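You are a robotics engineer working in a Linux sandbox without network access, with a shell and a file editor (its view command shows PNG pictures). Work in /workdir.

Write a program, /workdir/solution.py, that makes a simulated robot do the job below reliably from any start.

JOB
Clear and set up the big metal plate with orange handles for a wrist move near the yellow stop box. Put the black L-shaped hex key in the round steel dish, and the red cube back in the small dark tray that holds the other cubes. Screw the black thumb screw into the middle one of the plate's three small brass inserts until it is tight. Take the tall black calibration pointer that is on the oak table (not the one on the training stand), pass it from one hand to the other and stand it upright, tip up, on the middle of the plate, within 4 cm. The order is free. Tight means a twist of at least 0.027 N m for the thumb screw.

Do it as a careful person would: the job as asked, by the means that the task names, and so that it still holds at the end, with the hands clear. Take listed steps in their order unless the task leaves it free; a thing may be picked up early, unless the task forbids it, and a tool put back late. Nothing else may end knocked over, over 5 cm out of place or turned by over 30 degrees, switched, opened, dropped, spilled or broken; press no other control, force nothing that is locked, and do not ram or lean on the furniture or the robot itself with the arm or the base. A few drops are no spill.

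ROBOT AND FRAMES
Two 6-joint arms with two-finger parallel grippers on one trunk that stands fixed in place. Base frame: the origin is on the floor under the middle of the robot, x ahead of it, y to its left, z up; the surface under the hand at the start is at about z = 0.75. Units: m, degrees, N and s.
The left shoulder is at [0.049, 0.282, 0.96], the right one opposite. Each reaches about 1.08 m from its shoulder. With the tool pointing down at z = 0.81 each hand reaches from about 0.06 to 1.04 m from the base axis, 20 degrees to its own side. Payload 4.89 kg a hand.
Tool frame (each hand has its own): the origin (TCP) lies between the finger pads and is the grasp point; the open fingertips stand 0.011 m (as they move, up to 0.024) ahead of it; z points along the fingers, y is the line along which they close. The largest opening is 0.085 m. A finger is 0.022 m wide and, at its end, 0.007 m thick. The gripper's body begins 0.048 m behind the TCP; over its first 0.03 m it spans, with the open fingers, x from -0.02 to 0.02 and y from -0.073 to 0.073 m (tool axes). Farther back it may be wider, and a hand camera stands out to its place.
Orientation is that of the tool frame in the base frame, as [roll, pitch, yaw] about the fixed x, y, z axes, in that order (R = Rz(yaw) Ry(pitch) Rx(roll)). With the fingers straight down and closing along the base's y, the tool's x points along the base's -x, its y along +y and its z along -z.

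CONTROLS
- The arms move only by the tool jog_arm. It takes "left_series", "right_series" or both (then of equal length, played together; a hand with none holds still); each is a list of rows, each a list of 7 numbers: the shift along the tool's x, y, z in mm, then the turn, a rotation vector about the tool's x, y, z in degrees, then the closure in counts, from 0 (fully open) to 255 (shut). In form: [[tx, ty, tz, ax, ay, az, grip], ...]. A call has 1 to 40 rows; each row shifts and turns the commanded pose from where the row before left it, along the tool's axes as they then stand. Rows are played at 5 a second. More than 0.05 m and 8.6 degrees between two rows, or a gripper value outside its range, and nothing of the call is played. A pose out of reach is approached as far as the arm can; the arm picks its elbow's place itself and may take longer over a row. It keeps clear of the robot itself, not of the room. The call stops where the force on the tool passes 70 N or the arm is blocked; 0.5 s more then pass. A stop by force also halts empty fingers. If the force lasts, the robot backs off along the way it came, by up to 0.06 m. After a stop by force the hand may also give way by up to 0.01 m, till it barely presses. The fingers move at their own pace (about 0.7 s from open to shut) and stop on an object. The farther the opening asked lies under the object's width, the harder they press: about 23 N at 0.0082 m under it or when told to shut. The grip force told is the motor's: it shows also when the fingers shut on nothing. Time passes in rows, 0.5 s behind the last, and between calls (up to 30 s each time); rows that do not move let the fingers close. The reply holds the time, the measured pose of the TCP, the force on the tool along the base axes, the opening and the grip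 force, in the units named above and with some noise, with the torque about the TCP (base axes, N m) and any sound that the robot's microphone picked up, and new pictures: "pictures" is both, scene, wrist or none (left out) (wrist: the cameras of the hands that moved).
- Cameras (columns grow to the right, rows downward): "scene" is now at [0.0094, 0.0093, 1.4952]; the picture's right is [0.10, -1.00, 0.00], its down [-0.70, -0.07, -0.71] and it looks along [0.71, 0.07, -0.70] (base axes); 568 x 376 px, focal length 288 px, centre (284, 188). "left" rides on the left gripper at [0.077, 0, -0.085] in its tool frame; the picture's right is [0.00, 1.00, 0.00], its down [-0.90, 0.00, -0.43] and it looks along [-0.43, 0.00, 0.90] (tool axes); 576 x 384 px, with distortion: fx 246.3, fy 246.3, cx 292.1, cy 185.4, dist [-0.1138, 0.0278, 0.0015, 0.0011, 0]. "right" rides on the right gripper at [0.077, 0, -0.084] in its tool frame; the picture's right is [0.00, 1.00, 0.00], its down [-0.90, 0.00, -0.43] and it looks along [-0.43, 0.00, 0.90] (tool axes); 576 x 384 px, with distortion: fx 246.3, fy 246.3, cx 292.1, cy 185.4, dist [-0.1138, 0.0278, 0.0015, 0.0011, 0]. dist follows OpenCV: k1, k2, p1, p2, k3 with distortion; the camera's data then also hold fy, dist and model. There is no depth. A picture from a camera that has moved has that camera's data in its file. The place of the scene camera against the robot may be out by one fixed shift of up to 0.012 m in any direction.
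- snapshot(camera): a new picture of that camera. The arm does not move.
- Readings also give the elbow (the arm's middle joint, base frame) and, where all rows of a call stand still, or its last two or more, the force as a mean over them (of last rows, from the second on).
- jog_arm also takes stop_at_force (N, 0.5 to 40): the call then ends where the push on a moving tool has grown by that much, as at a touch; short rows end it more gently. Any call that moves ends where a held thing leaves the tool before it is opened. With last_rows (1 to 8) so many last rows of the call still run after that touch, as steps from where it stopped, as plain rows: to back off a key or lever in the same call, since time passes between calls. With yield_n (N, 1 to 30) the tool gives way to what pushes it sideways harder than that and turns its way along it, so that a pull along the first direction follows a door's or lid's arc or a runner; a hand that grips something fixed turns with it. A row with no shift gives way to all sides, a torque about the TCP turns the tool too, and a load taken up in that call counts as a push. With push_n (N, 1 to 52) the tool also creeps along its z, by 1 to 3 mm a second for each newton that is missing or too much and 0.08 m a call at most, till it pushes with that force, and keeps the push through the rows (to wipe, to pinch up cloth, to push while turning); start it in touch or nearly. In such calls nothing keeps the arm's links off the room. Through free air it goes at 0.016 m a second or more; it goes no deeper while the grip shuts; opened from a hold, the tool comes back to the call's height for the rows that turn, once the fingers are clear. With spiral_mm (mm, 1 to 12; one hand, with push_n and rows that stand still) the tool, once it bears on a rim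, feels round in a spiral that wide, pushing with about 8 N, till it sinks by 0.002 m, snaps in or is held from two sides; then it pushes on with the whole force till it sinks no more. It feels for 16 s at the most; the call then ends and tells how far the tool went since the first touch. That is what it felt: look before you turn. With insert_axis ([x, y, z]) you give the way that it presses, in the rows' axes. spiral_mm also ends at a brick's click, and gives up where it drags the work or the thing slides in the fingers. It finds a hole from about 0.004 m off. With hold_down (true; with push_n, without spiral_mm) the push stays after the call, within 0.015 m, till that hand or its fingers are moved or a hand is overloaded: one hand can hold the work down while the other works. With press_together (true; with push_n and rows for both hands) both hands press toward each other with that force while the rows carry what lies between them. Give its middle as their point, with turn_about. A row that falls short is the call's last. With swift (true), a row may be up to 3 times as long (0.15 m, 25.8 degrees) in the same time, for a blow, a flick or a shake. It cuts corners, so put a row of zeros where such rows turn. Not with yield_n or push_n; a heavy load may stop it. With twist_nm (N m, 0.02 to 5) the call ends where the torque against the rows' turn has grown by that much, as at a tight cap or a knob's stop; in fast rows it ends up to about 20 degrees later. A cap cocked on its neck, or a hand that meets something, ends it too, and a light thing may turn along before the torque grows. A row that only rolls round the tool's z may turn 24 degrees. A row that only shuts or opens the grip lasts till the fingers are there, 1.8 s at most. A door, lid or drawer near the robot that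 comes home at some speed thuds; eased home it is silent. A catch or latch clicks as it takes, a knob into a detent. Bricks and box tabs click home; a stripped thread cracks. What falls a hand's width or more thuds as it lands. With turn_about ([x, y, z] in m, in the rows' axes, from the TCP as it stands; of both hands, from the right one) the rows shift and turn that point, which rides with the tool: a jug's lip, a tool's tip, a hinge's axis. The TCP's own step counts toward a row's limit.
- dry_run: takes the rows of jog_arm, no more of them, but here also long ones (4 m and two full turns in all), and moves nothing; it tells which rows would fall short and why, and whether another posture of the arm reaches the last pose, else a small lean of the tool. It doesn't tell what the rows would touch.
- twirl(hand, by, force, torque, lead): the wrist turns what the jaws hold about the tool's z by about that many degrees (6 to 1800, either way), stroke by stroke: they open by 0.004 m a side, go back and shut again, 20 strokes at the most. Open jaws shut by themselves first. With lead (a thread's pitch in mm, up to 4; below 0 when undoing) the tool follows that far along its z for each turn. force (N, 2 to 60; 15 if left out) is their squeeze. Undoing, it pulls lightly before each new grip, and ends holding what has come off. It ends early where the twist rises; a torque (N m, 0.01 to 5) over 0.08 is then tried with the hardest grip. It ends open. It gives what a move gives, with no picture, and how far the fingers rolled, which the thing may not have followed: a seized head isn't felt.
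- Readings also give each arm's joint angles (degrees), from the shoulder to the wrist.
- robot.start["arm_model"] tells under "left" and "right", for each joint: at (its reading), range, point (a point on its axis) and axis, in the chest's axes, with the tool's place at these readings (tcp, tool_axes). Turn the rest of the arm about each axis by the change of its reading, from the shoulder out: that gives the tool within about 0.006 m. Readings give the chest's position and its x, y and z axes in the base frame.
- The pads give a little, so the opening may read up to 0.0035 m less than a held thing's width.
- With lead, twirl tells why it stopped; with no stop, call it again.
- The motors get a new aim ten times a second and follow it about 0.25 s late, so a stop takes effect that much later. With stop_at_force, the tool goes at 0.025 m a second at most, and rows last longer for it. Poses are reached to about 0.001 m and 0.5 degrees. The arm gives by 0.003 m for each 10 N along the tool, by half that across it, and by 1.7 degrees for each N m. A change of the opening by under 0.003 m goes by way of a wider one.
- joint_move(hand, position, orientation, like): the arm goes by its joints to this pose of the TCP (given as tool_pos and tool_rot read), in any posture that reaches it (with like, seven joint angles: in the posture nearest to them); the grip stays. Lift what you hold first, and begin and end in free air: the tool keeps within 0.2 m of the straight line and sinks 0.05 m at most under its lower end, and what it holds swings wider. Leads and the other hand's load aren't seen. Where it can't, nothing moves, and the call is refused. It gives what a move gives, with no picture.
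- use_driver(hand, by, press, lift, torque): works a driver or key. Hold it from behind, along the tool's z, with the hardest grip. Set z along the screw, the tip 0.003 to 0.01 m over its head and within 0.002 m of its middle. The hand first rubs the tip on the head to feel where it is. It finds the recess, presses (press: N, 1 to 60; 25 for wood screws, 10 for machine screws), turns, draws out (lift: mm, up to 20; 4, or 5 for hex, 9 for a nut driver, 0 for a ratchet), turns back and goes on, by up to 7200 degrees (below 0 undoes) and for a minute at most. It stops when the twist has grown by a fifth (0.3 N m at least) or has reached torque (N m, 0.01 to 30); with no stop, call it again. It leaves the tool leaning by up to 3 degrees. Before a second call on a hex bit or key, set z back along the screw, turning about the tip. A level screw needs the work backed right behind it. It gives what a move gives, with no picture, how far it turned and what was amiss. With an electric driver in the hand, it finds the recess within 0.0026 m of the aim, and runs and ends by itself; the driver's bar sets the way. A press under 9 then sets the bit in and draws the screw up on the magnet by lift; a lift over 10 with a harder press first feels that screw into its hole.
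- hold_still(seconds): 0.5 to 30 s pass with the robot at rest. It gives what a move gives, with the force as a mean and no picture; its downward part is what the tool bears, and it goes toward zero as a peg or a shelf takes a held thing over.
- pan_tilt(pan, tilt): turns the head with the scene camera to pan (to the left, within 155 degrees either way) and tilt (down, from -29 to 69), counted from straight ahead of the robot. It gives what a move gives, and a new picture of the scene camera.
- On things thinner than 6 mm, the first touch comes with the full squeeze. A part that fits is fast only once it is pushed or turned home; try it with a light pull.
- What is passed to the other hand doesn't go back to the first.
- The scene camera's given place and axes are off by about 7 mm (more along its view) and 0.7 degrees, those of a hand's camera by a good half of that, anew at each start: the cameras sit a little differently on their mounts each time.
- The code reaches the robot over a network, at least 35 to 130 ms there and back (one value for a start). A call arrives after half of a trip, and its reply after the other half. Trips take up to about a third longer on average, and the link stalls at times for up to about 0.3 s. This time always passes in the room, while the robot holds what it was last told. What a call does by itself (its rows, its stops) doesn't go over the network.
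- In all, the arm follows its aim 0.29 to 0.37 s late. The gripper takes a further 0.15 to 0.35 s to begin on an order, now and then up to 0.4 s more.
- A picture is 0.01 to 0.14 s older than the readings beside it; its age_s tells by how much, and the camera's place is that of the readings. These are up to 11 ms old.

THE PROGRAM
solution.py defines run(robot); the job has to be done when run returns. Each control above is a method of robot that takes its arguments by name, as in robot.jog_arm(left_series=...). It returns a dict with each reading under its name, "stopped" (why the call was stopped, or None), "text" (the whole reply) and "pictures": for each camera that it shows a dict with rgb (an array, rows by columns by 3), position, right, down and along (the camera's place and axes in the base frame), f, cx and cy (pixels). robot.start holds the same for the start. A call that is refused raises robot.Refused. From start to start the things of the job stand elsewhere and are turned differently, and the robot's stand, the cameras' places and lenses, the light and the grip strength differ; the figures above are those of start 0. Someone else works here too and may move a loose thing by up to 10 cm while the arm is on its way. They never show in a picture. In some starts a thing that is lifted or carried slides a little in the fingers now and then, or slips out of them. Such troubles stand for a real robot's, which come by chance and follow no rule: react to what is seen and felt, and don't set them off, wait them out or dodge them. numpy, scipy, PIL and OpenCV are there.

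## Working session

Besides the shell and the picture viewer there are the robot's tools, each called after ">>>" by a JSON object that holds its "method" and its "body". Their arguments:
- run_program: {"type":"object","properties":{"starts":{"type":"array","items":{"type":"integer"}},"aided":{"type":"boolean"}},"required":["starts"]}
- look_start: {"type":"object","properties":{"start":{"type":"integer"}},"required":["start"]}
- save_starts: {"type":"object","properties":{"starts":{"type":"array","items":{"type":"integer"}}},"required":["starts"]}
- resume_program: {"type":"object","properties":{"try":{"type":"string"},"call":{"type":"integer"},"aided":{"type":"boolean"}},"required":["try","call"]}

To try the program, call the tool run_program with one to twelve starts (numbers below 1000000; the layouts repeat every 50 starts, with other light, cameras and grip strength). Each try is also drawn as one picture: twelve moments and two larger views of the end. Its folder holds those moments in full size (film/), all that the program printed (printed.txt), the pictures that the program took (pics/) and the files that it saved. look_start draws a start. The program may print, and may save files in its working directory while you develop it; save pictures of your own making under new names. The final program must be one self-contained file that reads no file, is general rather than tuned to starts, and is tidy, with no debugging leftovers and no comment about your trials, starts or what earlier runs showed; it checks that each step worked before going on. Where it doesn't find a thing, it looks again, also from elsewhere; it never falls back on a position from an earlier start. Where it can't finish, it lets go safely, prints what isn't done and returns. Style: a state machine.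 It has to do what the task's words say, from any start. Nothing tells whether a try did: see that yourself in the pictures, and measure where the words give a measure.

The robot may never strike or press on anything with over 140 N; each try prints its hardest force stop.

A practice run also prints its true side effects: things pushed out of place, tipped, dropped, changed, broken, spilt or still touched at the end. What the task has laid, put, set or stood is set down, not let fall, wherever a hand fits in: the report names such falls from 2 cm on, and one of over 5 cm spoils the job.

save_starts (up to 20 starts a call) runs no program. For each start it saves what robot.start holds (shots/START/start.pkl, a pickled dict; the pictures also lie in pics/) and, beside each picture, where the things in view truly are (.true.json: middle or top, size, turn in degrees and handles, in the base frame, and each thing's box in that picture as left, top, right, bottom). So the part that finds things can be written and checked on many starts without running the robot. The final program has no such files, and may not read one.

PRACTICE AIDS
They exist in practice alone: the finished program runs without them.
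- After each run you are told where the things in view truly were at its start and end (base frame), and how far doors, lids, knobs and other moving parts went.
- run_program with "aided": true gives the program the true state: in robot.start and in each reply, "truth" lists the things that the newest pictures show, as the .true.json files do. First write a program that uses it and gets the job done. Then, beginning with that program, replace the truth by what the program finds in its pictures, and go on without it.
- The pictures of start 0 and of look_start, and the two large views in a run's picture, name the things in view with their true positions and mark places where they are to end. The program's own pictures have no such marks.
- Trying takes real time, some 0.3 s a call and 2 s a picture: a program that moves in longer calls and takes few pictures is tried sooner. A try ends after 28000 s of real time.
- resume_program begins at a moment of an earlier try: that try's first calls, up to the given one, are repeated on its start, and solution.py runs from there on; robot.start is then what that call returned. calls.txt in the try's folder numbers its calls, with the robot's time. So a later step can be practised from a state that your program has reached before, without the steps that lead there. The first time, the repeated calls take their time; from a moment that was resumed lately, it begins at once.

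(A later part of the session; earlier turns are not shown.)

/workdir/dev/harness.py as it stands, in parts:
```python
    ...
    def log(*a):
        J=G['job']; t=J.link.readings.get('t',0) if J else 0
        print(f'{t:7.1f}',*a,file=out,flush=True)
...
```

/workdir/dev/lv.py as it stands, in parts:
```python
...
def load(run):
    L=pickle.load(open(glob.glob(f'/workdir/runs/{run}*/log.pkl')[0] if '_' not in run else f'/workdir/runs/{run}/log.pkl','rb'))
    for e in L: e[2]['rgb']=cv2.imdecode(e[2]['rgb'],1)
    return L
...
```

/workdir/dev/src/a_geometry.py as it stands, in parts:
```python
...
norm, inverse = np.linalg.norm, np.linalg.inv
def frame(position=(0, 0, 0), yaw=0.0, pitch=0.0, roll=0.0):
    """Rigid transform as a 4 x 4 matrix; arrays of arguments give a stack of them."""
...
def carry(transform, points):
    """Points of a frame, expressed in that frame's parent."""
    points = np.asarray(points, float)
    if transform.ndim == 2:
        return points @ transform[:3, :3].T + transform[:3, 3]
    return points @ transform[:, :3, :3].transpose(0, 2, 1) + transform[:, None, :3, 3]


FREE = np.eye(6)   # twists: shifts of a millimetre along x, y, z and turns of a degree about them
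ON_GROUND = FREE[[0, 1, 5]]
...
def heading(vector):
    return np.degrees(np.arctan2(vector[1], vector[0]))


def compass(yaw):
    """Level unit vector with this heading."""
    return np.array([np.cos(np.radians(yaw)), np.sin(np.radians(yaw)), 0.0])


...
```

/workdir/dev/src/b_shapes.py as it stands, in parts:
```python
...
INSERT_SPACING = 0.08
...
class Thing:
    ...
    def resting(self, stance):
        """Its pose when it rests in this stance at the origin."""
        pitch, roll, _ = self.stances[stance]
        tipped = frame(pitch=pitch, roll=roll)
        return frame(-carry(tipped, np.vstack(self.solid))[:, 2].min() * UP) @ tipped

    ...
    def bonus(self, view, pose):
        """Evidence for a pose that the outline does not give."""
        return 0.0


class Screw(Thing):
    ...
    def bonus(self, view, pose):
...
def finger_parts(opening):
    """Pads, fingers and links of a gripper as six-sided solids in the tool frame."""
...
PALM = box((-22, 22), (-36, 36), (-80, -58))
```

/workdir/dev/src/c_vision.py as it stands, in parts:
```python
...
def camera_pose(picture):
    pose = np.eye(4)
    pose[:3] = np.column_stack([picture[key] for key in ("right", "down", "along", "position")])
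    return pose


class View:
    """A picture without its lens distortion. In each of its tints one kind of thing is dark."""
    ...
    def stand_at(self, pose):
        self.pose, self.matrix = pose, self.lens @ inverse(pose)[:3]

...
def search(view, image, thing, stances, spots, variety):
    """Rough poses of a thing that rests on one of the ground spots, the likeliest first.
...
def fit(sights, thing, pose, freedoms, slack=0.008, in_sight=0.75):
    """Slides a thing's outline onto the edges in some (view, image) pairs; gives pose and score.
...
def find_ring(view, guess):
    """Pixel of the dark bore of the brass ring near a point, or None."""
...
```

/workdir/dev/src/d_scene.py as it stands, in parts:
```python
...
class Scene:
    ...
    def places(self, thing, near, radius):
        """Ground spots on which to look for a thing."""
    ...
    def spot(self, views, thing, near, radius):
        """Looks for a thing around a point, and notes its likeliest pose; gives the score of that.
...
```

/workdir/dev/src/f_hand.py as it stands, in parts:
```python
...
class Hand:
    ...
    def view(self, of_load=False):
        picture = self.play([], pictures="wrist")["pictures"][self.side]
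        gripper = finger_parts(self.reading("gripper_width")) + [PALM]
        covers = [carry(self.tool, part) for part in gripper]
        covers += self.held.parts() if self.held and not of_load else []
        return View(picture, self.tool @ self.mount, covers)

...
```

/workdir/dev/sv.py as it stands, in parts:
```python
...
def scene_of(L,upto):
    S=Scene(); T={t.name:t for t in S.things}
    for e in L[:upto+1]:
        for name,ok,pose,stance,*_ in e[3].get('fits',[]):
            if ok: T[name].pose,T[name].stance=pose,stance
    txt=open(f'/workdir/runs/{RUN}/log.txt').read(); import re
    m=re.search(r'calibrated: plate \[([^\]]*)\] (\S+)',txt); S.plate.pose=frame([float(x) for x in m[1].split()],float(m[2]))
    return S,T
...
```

```bash
cd /workdir/dev && cat > e8.py <<'EOF'
"""multi-view screw groups: best per stance with and without z freedom"""
import sv,re,os
from sv import *
out=[]
for d in sorted(glob.glob('/workdir/runs/01[4-9]_*')):
    run=os.path.basename(d); txt=open(d+'/log.txt').read(); sv.RUN=run
    groups=re.findall(r'spot([23]) thumb screw (\w+) (\S+) at \[[^\]]*\] yaw \S+ ([a-z ]+?) (?:err|true).*?pic#(\d+)',txt)
    if not groups: continue
    L=load(run)
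    for n,ok,sc,st,i in groups:
        i=int(i); S,T=scene_of(L,i); t=S.screw; views=[view(L[k]) for k in range(i,i+int(n))]
        tr=[x['centre'] for x in L[i][3].get('truth',[]) if x['name']=='thumb screw']
        sights=S.sights(views,t); R=[]
        for stance,g in search(*sights[0],t,t.stances,S.places(t,t.position,.04),3*len(views)):
            pose,score=fit(sights,t,g,ON_GROUND); b=np.mean([t.bonus(v,pose) for v in views])
            p2,s2=fit(sights,t,pose,FREE[[0,1,2,5]],.003); b2=np.mean([t.bonus(v,p2) for v in views])
            R.append((stance,score,b,s2,b2,1000*(p2-pose)[2,3],heading(pose[:,1])-90))
        out.append((run,i,st,float(sc),tr,R))
pickle.dump(out,open('/tmp/e8.pkl','wb')); print(len(out))
EOF
time python3 e8.py; cat > e8b.py <<'EOF'
import pickle,numpy as np
for run,i,st,sc,tr,R in pickle.load(open('/tmp/e8.pkl','rb')):
    s=''
    for k in ('upright','head down','lying','leaning'):
        r=[x for x in R if x[0]==k]
        if r: a=max(x[1]+x[2] for x in r); b=max(r,key=lambda x:x[3]+x[4]-.015*abs(x[5])); s+=f' | {k[:2]} {a:.2f} {b[3]+b[4]:.2f} {b[5]:5.1f}'
    print(run[1:3],run[9:].ljust(3),str(i).rjust(3),st[:2],tr[0][2] if tr else '  ?  ',s)
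EOF
python3 e8b.py
```

```text
99
14 10   16 up 0.764  | up 0.98 0.98  -0.7 | he 0.38 0.85  15.2 | ly 0.51 0.60  10.8 | le 0.62 0.87   9.0
14 10   59 up 0.764  | up 0.97 0.98  -1.0 | he 0.37 0.86  15.1 | ly 0.50 0.60  11.1 | le 0.63 0.88   8.7
14 10   66 he 0.764  | up 0.51 0.99 -15.0 | he 1.03 1.06   1.0 | ly 0.58 0.59  -2.3 | le 0.73 0.87  -5.5
14 10   72 ly 0.762  | up 0.44 0.64 -12.1 | he 0.55 0.62   3.5 | ly 1.05 1.05   0.2 | le 0.69 0.70  -1.7
14 14   23 up 0.764  | up 0.93 0.98  -2.2 | he 0.37 0.86  13.8 | ly 0.49 0.59  10.3 | le 0.67 0.86   7.4
14 14   62 up 0.764  | up 0.93 0.99  -2.3 | he 0.37 0.85  13.8 | ly 0.52 0.58   9.5 | le 0.66 0.86   7.4
14 15   16 up 0.764  | up 0.92 0.98  -2.7 | he 0.42 0.85  13.2 | ly 0.54 0.62   9.6 | le 0.70 0.87   6.9
14 15   49 up 0.764  | up 0.95 0.98  -2.1 | he 0.38 0.85  14.0 | ly 0.48 0.57  10.0 | le 0.65 0.87   7.5
14 16   16 up 0.764  | up 0.86 0.96  -4.1 | he 0.46 0.84  11.9 | ly 0.56 0.61   7.2 | le 0.71 0.86   5.6
14 16   49 up 0.764  | up 0.89 0.98  -3.1 | he 0.41 0.86  12.9 | ly 0.53 0.61   9.7 | le 0.71 0.86   6.3
14 8    16 up 0.764  | up 0.98 0.98  -0.3 | he 0.35 0.86  15.6 | ly 0.49 0.59  12.1 | le 0.62 0.86   9.3
14 8    61 up 0.764  | up 0.98 0.98  -0.1 | he 0.34 0.85  15.9 | ly 0.46 0.59  11.9 | le 0.60 0.88   9.7
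14 8    69 he 0.764  | up 0.50 0.98 -14.2 | he 0.99 1.02   1.8 | ly 0.61 0.60  -0.8 | le 0.76 0.89  -4.4
14 8    75 ly 0.762  | up 0.42 0.64 -11.2 | he 0.54 0.62   4.8 | ly 1.03 1.04   1.0 | le 0.73 0.72  -1.2
14 9    16 up 0.764  | up 0.93 0.98  -2.6 | he 0.40 0.85  13.4 | ly 0.52 0.60  10.0 | le 0.69 0.88   6.9
14 9    57 up 0.764  | up 0.89 0.97  -3.1 | he 0.43 0.86  12.9 | ly 0.54 0.61   9.2 | le 0.68 0.87   6.3
15 17   16 up 0.764  | up 0.94 0.98   2.1 | he 0.33 0.85  18.2 | ly 0.44 0.60  13.8 | le 0.55 0.86  11.7
15 17   51 up 0.764  | up 0.93 0.98   2.2 | he 0.30 0.84  18.3 | ly 0.41 0.60  14.7 | le 0.55 0.85  12.0
15 18   16 up 0.764  | up 0.91 0.97  -2.6 | he 0.43 0.86  13.4 | ly 0.56 0.64   9.6 | le 0.69 0.86   7.0
15 18   59 up 0.764  | up 0.91 0.96  -2.8 | he 0.41 0.87  13.3 | ly 0.54 0.63   9.3 | le 0.69 0.88   6.7
15 19   16 up 0.764  | up 0.95 0.97   1.4 | he 0.35 0.85  17.4 | ly 0.46 0.60  12.7 | le 0.57 0.85  11.0
15 19   54 up 0.764  | up 0.96 0.97   1.2 | he 0.33 0.85  17.3 | ly 0.44 0.59  13.7 | le 0.57 0.87  10.8
15 6    15 up 0.764  | up 0.89 0.97  -3.4 | he 0.42 0.84  12.5 | ly 0.55 0.60   9.0 | le 0.72 0.86   6.0
15 6    68 up 0.764  | up 0.92 0.98  -2.6 | he 0.39 0.86  13.2 | ly 0.51 0.58   9.8 | le 0.68 0.85   7.2
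15 6    75 ly 0.762  | up 0.39 0.61 -13.3 | he 0.54 0.62   2.7 | ly 1.01 1.00  -0.9 | le 0.57 0.61  -3.2
16 50   16 up 0.764  | up 0.96 0.98  -1.6 | he 0.37 0.86  14.4 | ly 0.50 0.60  11.2 | le 0.65 0.87   8.2
16 51   16 up 0.764  | up 0.96 0.97  -1.2 | he 0.38 0.84  14.8 | ly 0.52 0.58  10.4 | le 0.63 0.85   8.3
16 52   16 up 0.764  | up 0.98 0.98   0.2 | he 0.37 0.85  16.0 | ly 0.49 0.60  12.7 | le 0.62 0.88   9.7
16 53   16 up 0.764  | up 0.97 0.98   0.7 | he 0.32 0.84  16.7 | ly 0.45 0.60  13.9 | le 0.57 0.86  10.0
16 54   16 up 0.764  | up 0.96 0.98   1.6 | he 0.31 0.86  17.6 | ly 0.43 0.59  14.2 | le 0.57 0.87  11.3
16 55   16 up 0.764  | up 0.94 0.98  -1.9 | he 0.39 0.85  14.0 | ly 0.52 0.59   9.2 | le 0.68 0.86   7.6
17 50   16 up 0.764  | up 0.96 0.99  -1.5 | he 0.36 0.86  14.5 | ly 0.51 0.59  11.5 | le 0.66 0.87   8.1
17 52   16 up 0.764  | up 0.98 0.98  -0.9 | he 0.40 0.86  15.1 | ly 0.52 0.60  11.5 | le 0.64 0.88   8.8
17 53   16 up 0.764  | up 0.96 0.98   1.3 | he 0.31 0.85  17.3 | ly 0.45 0.60  14.2 | le 0.57 0.86  10.6
17 56   14 up 0.764  | up 0.96 0.98   1.3 | he 0.29 0.84  17.3 | ly 0.40 0.61  13.8 | le 0.55 0.84  10.9
17 57   16 up 0.764  | up 0.93 0.97  -2.1 | he 0.38 0.84  13.8 | ly 0.50 0.58   9.6 | le 0.65 0.87   7.3
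17 58   16 up 0.764  | up 0.98 0.98   0.2 | he 0.37 0.86  16.1 | ly 0.49 0.60  12.2 | le 0.60 0.87  10.0
18 60   16 up 0.764  | up 0.91 0.98  -2.8 | he 0.39 0.85  13.3 | ly 0.52 0.59   9.8 | le 0.66 0.84   6.9
18 60   42 up 0.764  | up 0.91 0.97  -2.8 | he 0.42 0.86  13.0 | ly 0.52 0.61   9.0 | le 0.67 0.84   6.8
18 60   48 ly 0.762  | up 0.44 0.66 -14.9 | he 0.67 0.67   0.9 | ly 0.93 0.96  -2.2 | le 0.62 0.68  -4.0
18 60   54 ly 0.762  | up 0.46 0.65 -16.1 | he 0.62 0.62  -0.7 | ly 1.01 1.04  -1.7 | le 0.68 0.70  -3.5
18 60   61 ly 0.762  | up 0.34 0.55 -14.5 | he 0.58 0.61   1.4 | ly 0.98 1.01  -2.0 | le 0.55 0.60  -3.8
18 61   16 up 0.764  | up 0.95 0.95  -0.2 | he 0.38 0.83  15.9 | ly 0.51 0.61  11.4 | le 0.60 0.84   9.4
18 61   45 up 0.764  | up 0.97 0.97   0.3 | he 0.37 0.85  16.2 | ly 0.48 0.59  11.2 | le 0.59 0.86   9.4
18 61   52 le 0.759  | up 0.64 0.78  -8.3 | he 0.64 0.74   7.9 | ly 0.60 0.65   5.3 | le 0.95 0.96   1.1
18 61   58 he 0.796  | up 0.52 0.96 -13.9 | he 0.94 1.00   2.1 | ly 0.60 0.59  -0.3 | le 0.76 0.84  -4.7
18 61   64 ly 0.794  | up 0.44 0.60 -11.2 | he 0.49 0.56   4.4 | ly 0.96 0.97   1.8 | le 0.72 0.67  -1.4
18 61   70 ly 0.794  | up 0.42 0.61 -11.1 | he 0.45 0.53   4.5 | ly 0.96 0.98   1.2 | le 0.58 0.64  -1.2
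18 62   16 up 0.764  | up 0.98 0.98   0.6 | he 0.34 0.86  16.7 | ly 0.48 0.59  13.0 | le 0.59 0.86  10.4
18 62   46 up 0.764  | up 0.97 0.97   1.1 | he 0.31 0.84  17.1 | ly 0.45 0.56  12.5 | le 0.57 0.79  10.0
18 62   52 le 0.759  | up 0.66 0.84  -9.0 | he 0.70 0.82   7.2 | ly 0.69 0.71   3.1 | le 0.96 0.97   0.9
18 62   58 le 0.759  | up 0.65 0.84  -9.0 | he 0.65 0.85   7.0 | ly 0.69 0.71   2.2 | le 0.96 0.97   1.2
18 62   65 le 0.759  | up 0.62 0.80  -9.6 | he 0.65 0.81   6.5 | ly 0.69 0.68   2.6 | le 0.83 0.98   1.4
18 63   16 up 0.764  | up 0.93 0.98   2.3 | he 0.30 0.85  18.3 | ly 0.42 0.58  14.7 | le 0.54 0.86  12.1
18 63   35 up 0.764  | up 0.91 0.98   2.8 | he 0.27 0.85  18.9 | ly 0.40 0.60  15.3 | le 0.52 0.85  12.8
18 63   42 he 0.764  | up 0.58 0.98 -11.0 | he 0.87 1.06   4.9 | ly 0.60 0.61   1.0 | le 0.84 0.86  -1.7
18 63   48 ly 0.762  | up 0.48 0.63  -9.1 | he 0.48 0.61   6.9 | ly 1.01 1.08   3.7 | le 0.63 0.67   1.6
18 63   57 ly 0.762  | up 0.50 0.64  -7.9 | he 0.45 0.60   7.6 | ly 0.88 1.00   4.1 | le 0.66 0.66   1.3
18 64   23 up 0.764  | up 0.96 0.97   1.4 | he 0.36 0.87  17.4 | ly 0.46 0.62  13.6 | le 0.58 0.87  10.9
18 64   68 up 0.764  | up 0.96 0.98   1.5 | he 0.36 0.86  17.4 | ly 0.47 0.63  13.6 | le 0.59 0.88  11.3
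18 64   74 ly 0.794  | up 0.51 0.68  -9.4 | he 0.59 0.67   5.1 | ly 0.89 0.95   2.8 | le 0.69 0.70  -0.6
18 64   81 ly 0.794  | up 0.44 0.57  -9.5 | he 0.40 0.53   6.9 | ly 0.93 1.02   3.3 | le 0.59 0.60   1.2
18 65   16 up 0.764  | up 0.98 0.98   0.1 | he 0.34 0.86  16.1 | ly 0.47 0.61  12.9 | le 0.59 0.86   9.7
18 65   36 up 0.764  | up 0.98 0.99   0.7 | he 0.34 0.86  16.7 | ly 0.44 0.59  12.8 | le 0.58 0.86  10.5
18 65   42 he 0.796  | up 0.53 0.98 -13.4 | he 0.98 1.06   2.6 | ly 0.66 0.66  -1.0 | le 0.79 0.87  -3.8
18 65   48 le 0.759  | up 0.64 0.94  -8.9 | he 0.67 0.94   7.0 | ly 0.64 0.67   3.2 | le 0.98 0.98   0.7
18 65   54 he 0.764  | up 0.52 0.95 -13.3 | he 0.94 1.04   2.7 | ly 0.62 0.63  -0.8 | le 0.80 0.87  -3.4
18 65   60 ly 0.762  | up 0.41 0.55 -11.3 | he 0.39 0.49   5.1 | ly 1.01 1.02   1.3 | le 0.58 0.57   0.5
19 108  16 up 0.764  | up 0.96 0.96   0.5 | he 0.33 0.82  16.4 | ly 0.47 0.56  11.4 | le 0.58 0.84   9.8
19 108  63 up 0.764  | up 0.94 0.95   0.7 | he 0.38 0.83  16.8 | ly 0.45 0.59  11.8 | le 0.59 0.83  10.0
19 109  16 up 0.764  | up 0.90 0.98  -3.2 | he 0.41 0.85  12.7 | ly 0.54 0.62   9.3 | le 0.69 0.87   6.3
19 109  54 up 0.764  | up 0.92 0.98  -2.9 | he 0.42 0.85  13.1 | ly 0.55 0.61   8.6 | le 0.70 0.87   6.6
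19 110  16 up 0.764  | up 0.95 0.96  -0.8 | he 0.38 0.85  15.1 | ly 0.49 0.61  12.1 | le 0.60 0.84   8.7
19 110  60 up 0.764  | up 0.94 0.95  -1.0 | he 0.37 0.82  14.9 | ly 0.51 0.59  10.0 | le 0.62 0.85   8.3
19 111  16 up 0.764  | up 0.98 0.98   0.2 | he 0.34 0.85  16.2 | ly 0.47 0.60  12.8 | le 0.59 0.83  10.1
19 111  56 up 0.764  | up 0.97 0.97   0.5 | he 0.35 0.85  16.5 | ly 0.45 0.59  11.4 | le 0.58 0.86   9.9
19 112  16 up 0.764  | up 0.98 0.98  -0.6 | he 0.36 0.85  15.4 | ly 0.49 0.61  12.0 | le 0.62 0.88   9.0
19 112  48 up 0.764  | up 0.99 0.99  -0.4 | he 0.36 0.86  15.5 | ly 0.49 0.60  12.0 | le 0.64 0.87   9.3
19 113  16 up 0.764  | up 0.93 0.97   2.2 | he 0.36 0.86  18.2 | ly 0.46 0.62  14.5 | le 0.56 0.84  11.9
19 113  48 up 0.764  | up 0.94 0.96   1.8 | he 0.34 0.85  17.8 | ly 0.44 0.63  14.4 | le 0.55 0.85  11.4
19 114  29 up 0.764  | up 0.99 0.99   0.3 | he 0.36 0.87  16.3 | ly 0.47 0.59  13.0 | le 0.59 0.82   9.5
19 114  67 up 0.764  | up 0.96 0.96  -0.1 | he 0.38 0.86  15.9 | ly 0.49 0.63  12.0 | le 0.59 0.86   9.5
19 115  16 up 0.764  | up 0.97 0.99  -1.3 | he 0.36 0.85  14.7 | ly 0.51 0.60  11.6 | le 0.65 0.87   8.3
19 115  54 up 0.764  | up 0.96 0.98  -1.2 | he 0.37 0.85  14.8 | ly 0.50 0.56  10.4 | le 0.63 0.88   8.2
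19 116  16 up 0.764  | up 0.94 0.98   2.3 | he 0.32 0.85  18.3 | ly 0.44 0.60  15.3 | le 0.57 0.87  11.6
19 116  80 up 0.764  | up 0.91 0.98   2.9 | he 0.30 0.85  18.9 | ly 0.43 0.60  15.3 | le 0.54 0.87  12.4
19 116  86 ly 0.762  | up 0.54 0.63  -9.9 | he 0.47 0.59   5.9 | ly 0.86 0.99   3.9 | le 0.68 0.68   0.2
19 117  16 up 0.764  | up 0.96 0.96   0.8 | he 0.35 0.83  16.6 | ly 0.47 0.59  12.4 | le 0.58 0.85  10.2
19 117  88 up 0.764  | up 0.95 0.96   1.3 | he 0.34 0.84  17.2 | ly 0.44 0.61  13.3 | le 0.57 0.86  10.8
19 118  16 up 0.764  | up 0.95 0.96  -1.4 | he 0.40 0.84  14.8 | ly 0.52 0.62  10.4 | le 0.65 0.85   8.1
19 118  49 up 0.764  | up 0.95 0.96  -1.1 | he 0.38 0.85  14.6 | ly 0.51 0.62  10.4 | le 0.64 0.86   8.2
19 119  16 up 0.764  | up 0.77 0.95  -5.5 | he 0.44 0.82  10.6 | ly 0.52 0.56   5.3 | le 0.78 0.85   3.8
19 119  66 le 0.764  | up 0.76 0.96  -5.9 | he 0.48 0.84  10.1 | ly 0.59 0.61   6.8 | le 0.77 0.84   3.8
19 119  72 he 0.796  | up 0.49 0.97 -20.2 | he 0.91 0.99  -4.3 | ly 0.54 0.60  -7.0 | le 0.60 0.85 -10.1
19 119  78 ly 0.762  | up 0.33 0.55 -17.0 | he 0.51 0.51  -1.1 | ly 0.86 1.01  -5.0 | le 0.49 0.61  -7.4
19 119  85 he 0.759  | up 0.52 0.90 -16.0 | he 0.88 0.89   0.2 | ly 0.64 0.67  -3.3 | le 0.76 0.97  -6.0
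19 119  92 he 0.764  | up 0.44 0.97 -19.9 | he 0.96 1.02  -3.8 | ly 0.52 0.62  -6.5 | le 0.64 0.85 -10.0
19 119  98 he 0.764  | up 0.43 0.97 -19.9 | he 0.95 1.02  -3.9 | ly 0.52 0.60  -7.4 | le 0.61 0.85 -10.4
19 119 104 ly 0.762  | up 0.33 0.57 -17.1 | he 0.62 0.62  -1.4 | ly 0.90 1.03  -5.0 | le 0.52 0.70  -7.0
real	2m45.738s
user	2m8.508s
sys	0m34.531s
```

```bash
cd /workdir/dev && cat > e9.py <<'EOF'
"""calibration sightings of logged runs"""
import sv,re,os
from sv import *
out={}
for d in sorted(glob.glob('/workdir/runs/01[4-9]_*')):
    run=os.path.basename(d); sv.RUN=run; L=load(run); S,T=scene_of(L,0); sightings=[]
    for i,e in enumerate(L):
        if e[0].startswith('calibrate') and e[1]!='scene':
            side=e[1]; r=e[3]; tool=frame(r[side+'_tool_pos'],*r[side+'_tool_rot'][::-1])
            v=View(e[2],camera_pose(e[2]),[carry(tool,p) for p in finger_parts(.085)+[PALM]])
            for n in (-1,0,1):
                px=find_ring(v,S.insert+n*INSERT_SPACING*S.plate.pose[:3,1])
                if px is not None: sightings.append((side,(v.lens,v.pose),n,px))
    out[run]=(sightings,S.insert,S.plate.yaw,{i:e[1] for i,e in enumerate(L)})
pickle.dump(out,open('/tmp/e9.pkl','wb'))
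EOF
python3 e9.py; cat > e9b.py <<'EOF'
from sv import *
import types
D=pickle.load(open('/tmp/e9.pkl','rb')); Z=pickle.load(open('/tmp/e8.pkl','rb'))
def adj(sightings,names,row,yaw,sp=.002,zs=.001):
    def unpack(x):
        mounts={name:frame(x[6*i:6*i+3]*0.004,*x[6*i+3:6*i+6]*0.5) for i,name in enumerate(names)}
        return mounts,row+x[-5:-2]*[.02,.02,zs],yaw+3*x[-2],SP+x[-1]*sp
    def errors(x):
        mounts,middle,turn,spacing=unpack(x); R=[]
        for name,(lens,pose),number,pixel in sightings:
            im=lens@carry(inverse(pose@mounts[name]),middle+number*spacing*compass(turn+90)); R.append(im[:2]/im[2]-pixel)
        return np.array(R)
    b=least_squares(lambda x:np.append(errors(x)/.4,x),np.zeros(17),loss='soft_l1').x
    return *unpack(b),norm(errors(b),axis=1)
SP=.08
for run,(s,ins,yaw,cams) in D.items():
    ins=np.array([*ins[:2],.782]); m,mid,y,sp,err=adj(s,['left','right'],ins,yaw); m2,mid2,y2,sp2,err2=adj(s,['left','right'],ins,yaw,1e-6)
    z=[(cams[i],max([x for x in R if x[0]=='upright'],key=lambda x:x[3])[5]) for r,i,st,sc,tr,R in Z if r==run][0]
    h=z[0]; vz=lambda M:(M[h][:3,3]@[0,.43,.9])*1000
    print(run,len(s),f'spacing {sp*1000:.2f} z {mid[2]*1000:.1f} err {np.median(err):.2f} | fixed: z {mid2[2]*1000:.1f} err {np.median(err2):.2f} | mount z {vz(m):5.1f} -> {vz(m2):5.1f} | screw dz {h[0]} {z[1]:.1f}')
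EOF
python3 e9b.py
```

```text
014_start10 36 spacing 79.01 z 781.8 err 0.72 | fixed: z 781.7 err 0.76 | mount z  -1.2 ->  -3.7 | screw dz r -0.7
014_start14 36 spacing 79.73 z 781.7 err 0.81 | fixed: z 781.7 err 0.81 | mount z   1.6 ->   1.0 | screw dz r -2.2
014_start15 35 spacing 80.28 z 781.5 err 0.87 | fixed: z 781.5 err 0.88 | mount z  -4.8 ->  -4.1 | screw dz r -2.7
014_start16 35 spacing 80.30 z 782.0 err 0.61 | fixed: z 782.0 err 0.60 | mount z  -1.6 ->  -0.8 | screw dz r -4.1
014_start8 36 spacing 83.92 z 781.8 err 0.84 | fixed: z 781.6 err 0.90 | mount z -13.0 ->  -2.6 | screw dz r -0.3
014_start9 34 spacing 78.79 z 781.6 err 0.75 | fixed: z 781.5 err 0.70 | mount z   2.2 ->  -0.8 | screw dz r -2.6
015_start17 36 spacing 84.32 z 781.6 err 0.55 | fixed: z 781.4 err 0.83 | mount z  -7.6 ->   3.2 | screw dz r 2.1
015_start18 35 spacing 81.83 z 781.6 err 0.72 | fixed: z 781.7 err 0.79 | mount z  -9.7 ->  -5.0 | screw dz r -2.6
015_start19 35 spacing 83.19 z 781.8 err 0.71 | fixed: z 781.7 err 0.81 | mount z  -2.3 ->   5.1 | screw dz r 1.4
015_start6 32 spacing 79.53 z 782.0 err 0.63 | fixed: z 782.0 err 0.65 | mount z  -5.4 ->  -6.6 | screw dz r -3.4
016_start50 35 spacing 82.28 z 781.4 err 0.55 | fixed: z 781.3 err 0.58 | mount z  -8.2 ->  -2.4 | screw dz r -1.6
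016_start51 36 spacing 78.41 z 781.4 err 0.68 | fixed: z 781.4 err 0.70 | mount z   6.4 ->   2.5 | screw dz r -1.2
016_start52 36 spacing 83.37 z 781.7 err 0.44 | fixed: z 781.5 err 0.57 | mount z -15.0 ->  -6.0 | screw dz r 0.2
016_start53 36 spacing 83.77 z 781.6 err 0.57 | fixed: z 781.7 err 0.67 | mount z  -5.5 ->   3.4 | screw dz r 0.7
016_start54 36 spacing 81.97 z 781.0 err 0.91 | fixed: z 781.1 err 0.95 | mount z  -2.6 ->   2.2 | screw dz r 1.6
016_start55 36 spacing 81.65 z 781.7 err 0.61 | fixed: z 781.6 err 0.63 | mount z  -9.7 ->  -5.4 | screw dz r -1.9
017_start50 36 spacing 82.41 z 781.3 err 0.55 | fixed: z 781.3 err 0.63 | mount z  -8.6 ->  -2.4 | screw dz r -1.5
017_start52 36 spacing 82.83 z 781.9 err 0.52 | fixed: z 781.6 err 0.63 | mount z -13.8 ->  -6.1 | screw dz r -0.9
017_start53 36 spacing 84.09 z 781.6 err 0.51 | fixed: z 781.7 err 0.58 | mount z  -6.1 ->   3.8 | screw dz r 1.3
017_start56 30 spacing 82.81 z 781.8 err 0.63 | fixed: z 781.7 err 0.62 | mount z  -1.7 ->   5.1 | screw dz r 1.3
017_start57 36 spacing 79.92 z 781.7 err 0.87 | fixed: z 781.7 err 0.86 | mount z  -2.6 ->  -2.8 | screw dz r -2.1
017_start58 36 spacing 82.32 z 781.6 err 0.76 | fixed: z 781.6 err 0.75 | mount z  -5.7 ->   0.2 | screw dz r 0.2
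018_start60 35 spacing 81.09 z 781.5 err 0.66 | fixed: z 781.6 err 0.67 | mount z  -4.4 ->  -1.7 | screw dz r -2.8
018_start61 35 spacing 79.56 z 781.5 err 0.63 | fixed: z 781.5 err 0.62 | mount z   4.9 ->   3.8 | screw dz r -0.2
018_start62 36 spacing 82.31 z 782.0 err 0.65 | fixed: z 781.8 err 0.73 | mount z  -7.3 ->  -1.3 | screw dz r 0.6
018_start63 36 spacing 82.95 z 781.7 err 0.57 | fixed: z 781.7 err 0.61 | mount z   0.7 ->   7.6 | screw dz r 2.3
018_start64 35 spacing 81.35 z 781.7 err 0.72 | fixed: z 781.7 err 0.75 | mount z -12.9 ->  -9.4 | screw dz r 1.4
018_start65 36 spacing 81.67 z 781.8 err 0.51 | fixed: z 781.9 err 0.54 | mount z  -3.3 ->   0.8 | screw dz r 0.1
019_start108 36 spacing 83.60 z 781.5 err 0.50 | fixed: z 781.6 err 0.54 | mount z  -3.5 ->   5.1 | screw dz r 0.5
019_start109 35 spacing 78.78 z 781.8 err 0.52 | fixed: z 781.8 err 0.53 | mount z   0.2 ->  -3.0 | screw dz r -3.2
019_start110 36 spacing 78.90 z 781.4 err 0.64 | fixed: z 781.3 err 0.68 | mount z   3.1 ->   0.4 | screw dz r -0.8
019_start111 36 spacing 79.16 z 781.4 err 0.59 | fixed: z 781.3 err 0.59 | mount z   9.0 ->   7.0 | screw dz r 0.2
019_start112 36 spacing 82.54 z 781.6 err 0.60 | fixed: z 781.6 err 0.83 | mount z -12.5 ->  -6.1 | screw dz r -0.6
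019_start113 35 spacing 81.20 z 781.7 err 0.76 | fixed: z 781.8 err 0.77 | mount z   2.3 ->   5.3 | screw dz r 2.2
019_start114 35 spacing 79.82 z 781.7 err 0.65 | fixed: z 781.7 err 0.64 | mount z   2.2 ->   1.9 | screw dz l 0.3
019_start115 36 spacing 79.17 z 781.9 err 0.61 | fixed: z 781.9 err 0.57 | mount z  -0.7 ->  -2.7 | screw dz r -1.3
019_start116 36 spacing 83.14 z 782.2 err 0.80 | fixed: z 782.0 err 0.79 | mount z  -7.9 ->   0.4 | screw dz r 2.3
019_start117 35 spacing 78.47 z 781.8 err 0.83 | fixed: z 781.8 err 0.93 | mount z   8.8 ->   5.1 | screw dz r 0.8
019_start118 34 spacing 83.79 z 781.7 err 0.65 | fixed: z 781.6 err 0.75 | mount z -13.3 ->  -4.1 | screw dz r -1.4
019_start119 36 spacing 79.56 z 781.5 err 0.65 | fixed: z 781.5 err 0.64 | mount z  -2.3 ->  -3.4 | screw dz r -5.5
```

```bash
cd /workdir/dev && cat > e9c.py <<'EOF'
from sv import *
D=pickle.load(open('/tmp/e9.pkl','rb')); Z=pickle.load(open('/tmp/e8.pkl','rb'))
def adj(sightings,row,yaw,sp=.002,fs=0,ks=0,bs=0,cs=0):
    names=['left','right']
    side=np.array([names.index(s[0]) for s in sightings]); poses=np.array([s[1][1] for s in sightings]); lens=np.array([s[1][0] for s in sightings]); num=np.array([s[2] for s in sightings]); px=np.array([s[3] for s in sightings])
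    def errors(x):
        c=x[:26].reshape(2,13); mounts=np.array([frame(m[:3]*.004,*m[3:6]*.5) for m in c]); middle=row+x[-5:-2]*[.02,.02,.001]
        P=middle+num[:,None]*(.08+x[-1]*sp)*compass(yaw+3*x[-2]+90)+bs*c[side,8:11]
        q=np.einsum('nij,nj->ni',inverse(poses@mounts[side]),np.column_stack([P,np.ones(len(P))])); u=q[:,:2]/q[:,2:3]
        u=u*(1+fs*c[side,6:7]+ks*c[side,7:8]*(u**2).sum(1,keepdims=True))
        return u*lens[:,[0,1],[0,1]]+lens[:,:2,2]+cs*c[side,11:13]-px
    b=least_squares(lambda x:np.append(errors(x)/.4,x),np.zeros(31),loss='soft_l1').x
    return b,np.median(norm(errors(b),axis=1))
for run,(s,ins,yaw,cams) in list(D.items())[::3]:
    ins=np.array([*ins[:2],.782]); t=run[1:3]+run[9:].ljust(4)
    for kw in (dict(),dict(fs=.02),dict(fs=.02,ks=.03,cs=3),dict(bs=.003),dict(fs=.02,bs=.003)):
        b,e=adj(s,ins,yaw,**kw); t+=f'| sp {80+2*b[-1]:.1f} e {e:.2f} '
        if 'fs' in kw: t+=f'f {2*b[6]:4.1f} {2*b[19]:4.1f} '
        if 'bs' in kw and 'fs' not in kw: t+=f'b {(3*(b[8:11]-b[21:24])).round(1)}'
    print(t)
EOF
python3 e9c.py
```

```text
1410  | sp 79.0 e 0.72 | sp 79.0 e 0.66 f  1.4 -0.5 | sp 78.9 e 0.66 f  1.4 -0.3 | sp 80.0 e 0.23 b [-1.9 -0.8  0.1]| sp 79.9 e 0.23 f  0.8 -0.3 
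1416  | sp 80.3 e 0.61 | sp 80.3 e 0.61 f  0.1  0.2 | sp 80.6 e 0.55 f -0.3 -0.6 | sp 79.2 e 0.29 b [ 1.1 -0.9  0.5]| sp 79.2 e 0.28 f  0.1  0.1 
1517  | sp 84.3 e 0.55 | sp 84.4 e 0.53 f -0.6 -0.6 | sp 84.9 e 0.52 f -1.0 -2.4 | sp 81.0 e 0.22 b [0.8 1.4 0.2]| sp 80.9 e 0.20 f  1.0  0.5 
156   | sp 79.5 e 0.63 | sp 79.3 e 0.62 f  1.1 -0.4 | sp 79.5 e 0.56 f  0.9 -0.8 | sp 79.1 e 0.19 b [ 0.8 -1.4 -0.1]| sp 79.0 e 0.16 f  0.8 -0.0 
1652  | sp 83.4 e 0.44 | sp 83.4 e 0.44 f  0.8 -0.1 | sp 83.5 e 0.43 f -0.3 -1.9 | sp 80.9 e 0.21 b [ 0.7 -1.   0.1]| sp 80.8 e 0.22 f  0.9 -0.6 
1655  | sp 81.6 e 0.61 | sp 81.7 e 0.60 f  0.3 -0.1 | sp 82.1 e 0.53 f -1.2 -1.5 | sp 79.4 e 0.27 b [ 0.8 -1.1  0.3]| sp 79.5 e 0.27 f  0.1 -0.1 
1753  | sp 84.1 e 0.51 | sp 84.0 e 0.52 f  0.5  0.3 | sp 84.4 e 0.40 f -0.7 -1.0 | sp 81.3 e 0.18 b [ 0.5 -1.2 -0.2]| sp 81.2 e 0.19 f  0.7  0.3 
1758  | sp 82.3 e 0.76 | sp 82.2 e 0.76 f  0.5  0.8 | sp 82.4 e 0.69 f -0.8 -0.7 | sp 80.1 e 0.24 b [ 1.2 -1.4  0.2]| sp 80.1 e 0.23 f  0.1 -0.1 
1862  | sp 82.3 e 0.65 | sp 82.3 e 0.62 f -0.5  0.5 | sp 82.5 e 0.59 f -1.6 -1.4 | sp 80.1 e 0.20 b [ 1.9 -0.4  0.1]| sp 80.1 e 0.20 f -0.0  0.3 
1865  | sp 81.7 e 0.51 | sp 81.8 e 0.51 f  0.5 -0.8 | sp 82.2 e 0.45 f -0.2 -1.2 | sp 80.5 e 0.18 b [-1.3 -0.2  0.4]| sp 80.4 e 0.18 f  0.4  0.0 
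19110 | sp 78.9 e 0.64 | sp 79.1 e 0.65 f -0.6 -0.1 | sp 78.6 e 0.64 f -0.3  0.7 | sp 80.2 e 0.27 b [-0.7  1.2  0.3]| sp 80.2 e 0.26 f -0.0  0.2 
19113 | sp 81.2 e 0.76 | sp 80.6 e 0.71 f  1.5  1.3 | sp 80.9 e 0.67 f  1.1  1.0 | sp 80.5 e 0.24 b [ 0.9 -1.4  0.3]| sp 80.3 e 0.21 f  0.9  0.6 
19116 | sp 83.1 e 0.80 | sp 83.1 e 0.79 f  0.4  0.3 | sp 83.5 e 0.71 f -0.3 -1.6 | sp 80.2 e 0.24 b [ 1.6 -1.   0.2]| sp 80.2 e 0.24 f  1.1  0.3 
19119 | sp 79.6 e 0.65 | sp 80.1 e 0.61 f -1.9 -0.6 | sp 80.1 e 0.61 f -1.6 -1.0 | sp 78.6 e 0.19 b [1.2 1.  0.4]| sp 78.4 e 0.19 f  0.3  0.5 
```

```bash
cd /workdir/dev && cat > e9d.py <<'EOF'
import sv,re
from sv import *
D=pickle.load(open('/tmp/e9.pkl','rb')); Z=pickle.load(open('/tmp/e8.pkl','rb'))
def adj(sightings,row,yaw,sp=.08):
    def unpack(x): return frame(x[:3]*.004,*x[3:6]*.5),row+x[6:9]*[.02,.02,.001],yaw+3*x[9]
    def errors(x):
        m,mid,turn=unpack(x); R=[]
        for _,(lens,pose),number,pixel in sightings:
            im=lens@carry(inverse(pose@m),mid+number*sp*compass(turn+90)); R.append(im[:2]/im[2]-pixel)
        return np.array(R)
    b=least_squares(lambda x:np.append(errors(x)/.3,x),np.zeros(10),loss='soft_l1').x
    return *unpack(b),norm(errors(b),axis=1)
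C={}; A=[]
for run,(s,ins,yaw,cams) in D.items():
    ins=np.array([*ins[:2],.782]); R={h:adj([x for x in s if x[0]==h],ins,yaw) for h in('left','right')}; C[run]=R
    sv.RUN=run; L=load(run); t=run[1:3]+run[9:].ljust(4)+' '.join(f'{h[0]} err {np.percentile(r[3],70):.2f} yaw {r[2]:5.2f} z {1000*r[1][2]:.1f}' for h,r in R.items())+f' d {((R["left"][1]-R["right"][1])*1000).round(1)}'
    for r,i,st,sc,tr,RR in Z:
        if r!=run or not tr: continue
        S,T=scene_of(L,i); sc=S.screw; views=[view(L[k]) for k in range(i,i+3)]
        if cams[i+2]!=cams[i]: continue
        for k,v in zip(range(i,i+3),views): v.stand_at(camera_pose(L[k][2])@R[cams[i]][0]); v.covers=[]
        old=max([x for x in RR if x[0]=='upright'],key=lambda x:x[3]+x[4]-.015*abs(x[5]))
        if abs(old[5])>6.5: continue
        p=frame([*tr[0][:2],.75])@sc.resting('upright'); sights=S.sights(views,sc); p2,s2=fit(sights,sc,p,FREE[:3],.005)
        t+=f' | {cams[i][0]} {old[5]:4.1f} -> {1000*(p2-p)[2,3]:4.1f}'; A.append((old[5],1000*(p2-p)[2,3]))
    print(t)
pickle.dump(C,open('/tmp/cal.pkl','wb')); A=np.array(A); print(A.mean(0),A.std(0),np.abs(A).max(0))
EOF
python3 e9d.py
```

```text
1410  l err 0.28 yaw -0.25 z 781.7 r err 0.29 yaw  0.28 z 781.6 d [-1.9 -0.7  0.1] | r -0.7 -> -1.6 | r -1.0 -> -1.0
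1414  l err 0.26 yaw -0.15 z 782.0 r err 0.27 yaw -0.02 z 781.6 d [1.9 0.1 0.5] | r -2.2 -> -1.3 | r -2.3 -> -1.5
1415  l err 0.22 yaw -0.21 z 781.8 r err 0.32 yaw  0.17 z 781.0 d [ 0.2 -2.1  0.8] | r -2.7 -> -2.7 | l -2.1 -> -0.8
1416  l err 0.30 yaw -0.20 z 782.2 r err 0.34 yaw -0.19 z 781.7 d [ 1.  -0.9  0.4] | r -4.1 -> -1.4 | l -3.1 -> -0.5
148   l err 0.20 yaw -0.13 z 781.6 r err 0.32 yaw  0.26 z 781.6 d [ 0.9 -2.   0. ] | r -0.3 -> -1.1 | l -0.1 -> -0.4
149   l err 0.29 yaw  0.00 z 781.6 r err 0.27 yaw -0.36 z 781.5 d [0.2 1.8 0.1] | r -2.6 -> -1.1 | l -3.1 -> -1.7
1517  l err 0.24 yaw -0.29 z 781.5 r err 0.38 yaw -0.16 z 781.4 d [0.9 1.4 0. ] | r  2.1 -> -1.2 | r  2.2 -> -1.3
1518  l err 0.31 yaw -0.02 z 782.0 r err 0.43 yaw -0.12 z 781.4 d [0.6 1.6 0.7] | r -2.6 -> -0.9 | r -2.8 -> -1.5
1519  l err 0.35 yaw -0.45 z 781.7 r err 0.33 yaw -0.06 z 781.6 d [-0.6  1.7  0.1] | r  1.4 -> -1.7 | l  1.2 -> -0.9
156   l err 0.23 yaw -0.24 z 781.7 r err 0.25 yaw -0.17 z 781.7 d [ 0.7 -1.4 -0. ] | r -3.4 -> -0.8 | l -2.6 -> -1.2
1650  l err 0.34 yaw  0.33 z 782.0 r err 0.24 yaw -0.02 z 781.3 d [1.4 0.1 0.8] | r -1.6 -> -1.5
1651  l err 0.23 yaw -0.32 z 781.3 r err 0.29 yaw -0.36 z 781.2 d [-1.5 -0.7  0.1] | r -1.2 -> -1.9
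1652  l err 0.30 yaw -0.06 z 781.5 r err 0.32 yaw  0.09 z 781.5 d [ 0.8 -1.1 -0. ] | r  0.2 -> -1.6
1653  l err 0.16 yaw  0.04 z 781.5 r err 0.38 yaw  0.21 z 781.7 d [ 0.4 -1.4 -0.2] | r  0.7 -> -1.2
1654  l err 0.27 yaw -0.21 z 781.4 r err 0.40 yaw -0.03 z 781.4 d [ 1.5  1.4 -0. ] | r  1.6 -> -1.1
1655  l err 0.25 yaw -0.39 z 781.8 r err 0.32 yaw -0.03 z 781.5 d [ 0.8 -1.1  0.3] | r -1.9 -> -1.5
1750  l err 0.40 yaw  0.12 z 782.0 r err 0.26 yaw  0.04 z 781.3 d [1.5 0.3 0.7] | r -1.5 -> -1.8
1752  l err 0.23 yaw -0.12 z 781.5 r err 0.51 yaw  0.16 z 781.9 d [ 0.9 -1.1 -0.5] | r -0.9 -> -1.3
1753  l err 0.21 yaw  0.19 z 781.5 r err 0.32 yaw  0.07 z 781.8 d [ 0.4 -1.3 -0.3] | r  1.3 -> -0.9
1756  l err 0.18 yaw -0.15 z 782.1 r err 0.33 yaw  0.01 z 781.3 d [1.8 0.5 0.8] | r  1.3 -> -1.2
1757  l err 0.29 yaw -0.04 z 782.0 r err 0.21 yaw  0.08 z 781.3 d [-2.  -0.3  0.7] | r -2.1 -> -1.5
1758  l err 0.24 yaw -0.34 z 781.5 r err 0.41 yaw -0.21 z 781.3 d [ 1.2 -1.4  0.2] | r  0.2 -> -1.5
1860  l err 0.48 yaw -0.09 z 781.8 r err 0.43 yaw -0.08 z 781.9 d [-0.8  1.2 -0.1] | r -2.8 -> -0.3 | l -2.8 -> -1.0
1861  l err 0.19 yaw  0.01 z 781.5 r err 0.33 yaw -0.36 z 781.5 d [-0.6 -1.1 -0. ] | r -0.2 -> -1.5 | l  0.3 -> -1.1
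1862  l err 0.21 yaw  0.01 z 781.7 r err 0.25 yaw -0.02 z 781.6 d [ 1.9 -0.4  0. ] | r  0.6 -> -1.1 | r  1.1 -> -1.1
1863  l err 0.22 yaw -0.44 z 782.0 r err 0.16 yaw -0.28 z 781.4 d [-0.9 -1.2  0.6] | r  2.3 -> -1.1 | r  2.8 -> -1.5
1864  l err 0.29 yaw -0.27 z 782.0 r err 0.27 yaw  0.12 z 781.6 d [-1.3 -1.4  0.4] | r  1.4 -> -1.9 | r  1.5 -> -1.5
1865  l err 0.19 yaw -0.10 z 782.0 r err 0.32 yaw -0.04 z 781.7 d [-1.3 -0.2  0.3] | r  0.1 -> -1.6 | l  0.7 -> -0.9
19108 l err 0.25 yaw -0.45 z 781.7 r err 0.28 yaw -0.39 z 781.6 d [ 1.2 -0.8  0.1] | r  0.5 -> -1.8 | l  0.7 -> -1.4
19109 l err 0.26 yaw -0.28 z 781.9 r err 0.29 yaw -0.15 z 781.6 d [ 0.5 -1.   0.3] | r -3.2 -> -1.3 | l -2.9 -> -0.5
19110 l err 0.39 yaw -0.20 z 781.6 r err 0.29 yaw -0.33 z 781.3 d [-0.7  1.2  0.3] | r -0.8 -> -1.3 | r -1.0 -> -2.0
19111 l err 0.24 yaw -0.14 z 781.6 r err 0.33 yaw  0.04 z 781.6 d [-1.3  0.6 -0. ] | r  0.2 -> -1.2 | l  0.5 -> -1.4
19112 l err 0.19 yaw -0.21 z 781.9 r err 0.37 yaw  0.06 z 781.2 d [-0.5 -1.7  0.6] | r -0.6 -> -1.4 | r -0.4 -> -1.4
19113 l err 0.23 yaw -0.32 z 781.8 r err 0.40 yaw -0.13 z 781.4 d [ 0.9 -1.4  0.4] | r  2.2 -> -1.4 | r  1.8 -> -2.1
19114 l err 0.29 yaw -0.27 z 781.9 r err 0.41 yaw -0.18 z 781.5 d [-0.8 -1.4  0.4] | l  0.3 -> -0.7 | r -0.1 -> -1.6
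19115 l err 0.24 yaw -0.40 z 781.7 r err 0.39 yaw  0.07 z 781.8 d [-1.2 -0.5 -0.1] | r -1.3 -> -0.8 | l -1.2 -> -0.8
19116 l err 0.25 yaw -0.47 z 782.0 r err 0.34 yaw  0.06 z 781.8 d [ 1.7 -1.   0.2] | r  2.3 -> -0.8 | r  2.9 -> -0.9
19117 l err 0.25 yaw -0.30 z 781.7 r err 0.23 yaw  0.01 z 781.8 d [ 0.4  1.9 -0.1] | r  0.8 -> -1.5 | r  1.3 -> -1.2
19118 l err 0.29 yaw -0.45 z 781.8 r err 0.31 yaw  0.04 z 781.6 d [-0.  -1.7  0.2] | r -1.4 -> -1.6 | r -1.1 -> -1.8
19119 l err 0.25 yaw -0.04 z 781.9 r err 0.31 yaw -0.25 z 781.7 d [1.2 0.9 0.2] | r -5.5 -> -0.8 | l -5.9 -> -0.9
[-0.5784 -1.2712] [1.9671 0.4182] [5.896  2.6683]
```

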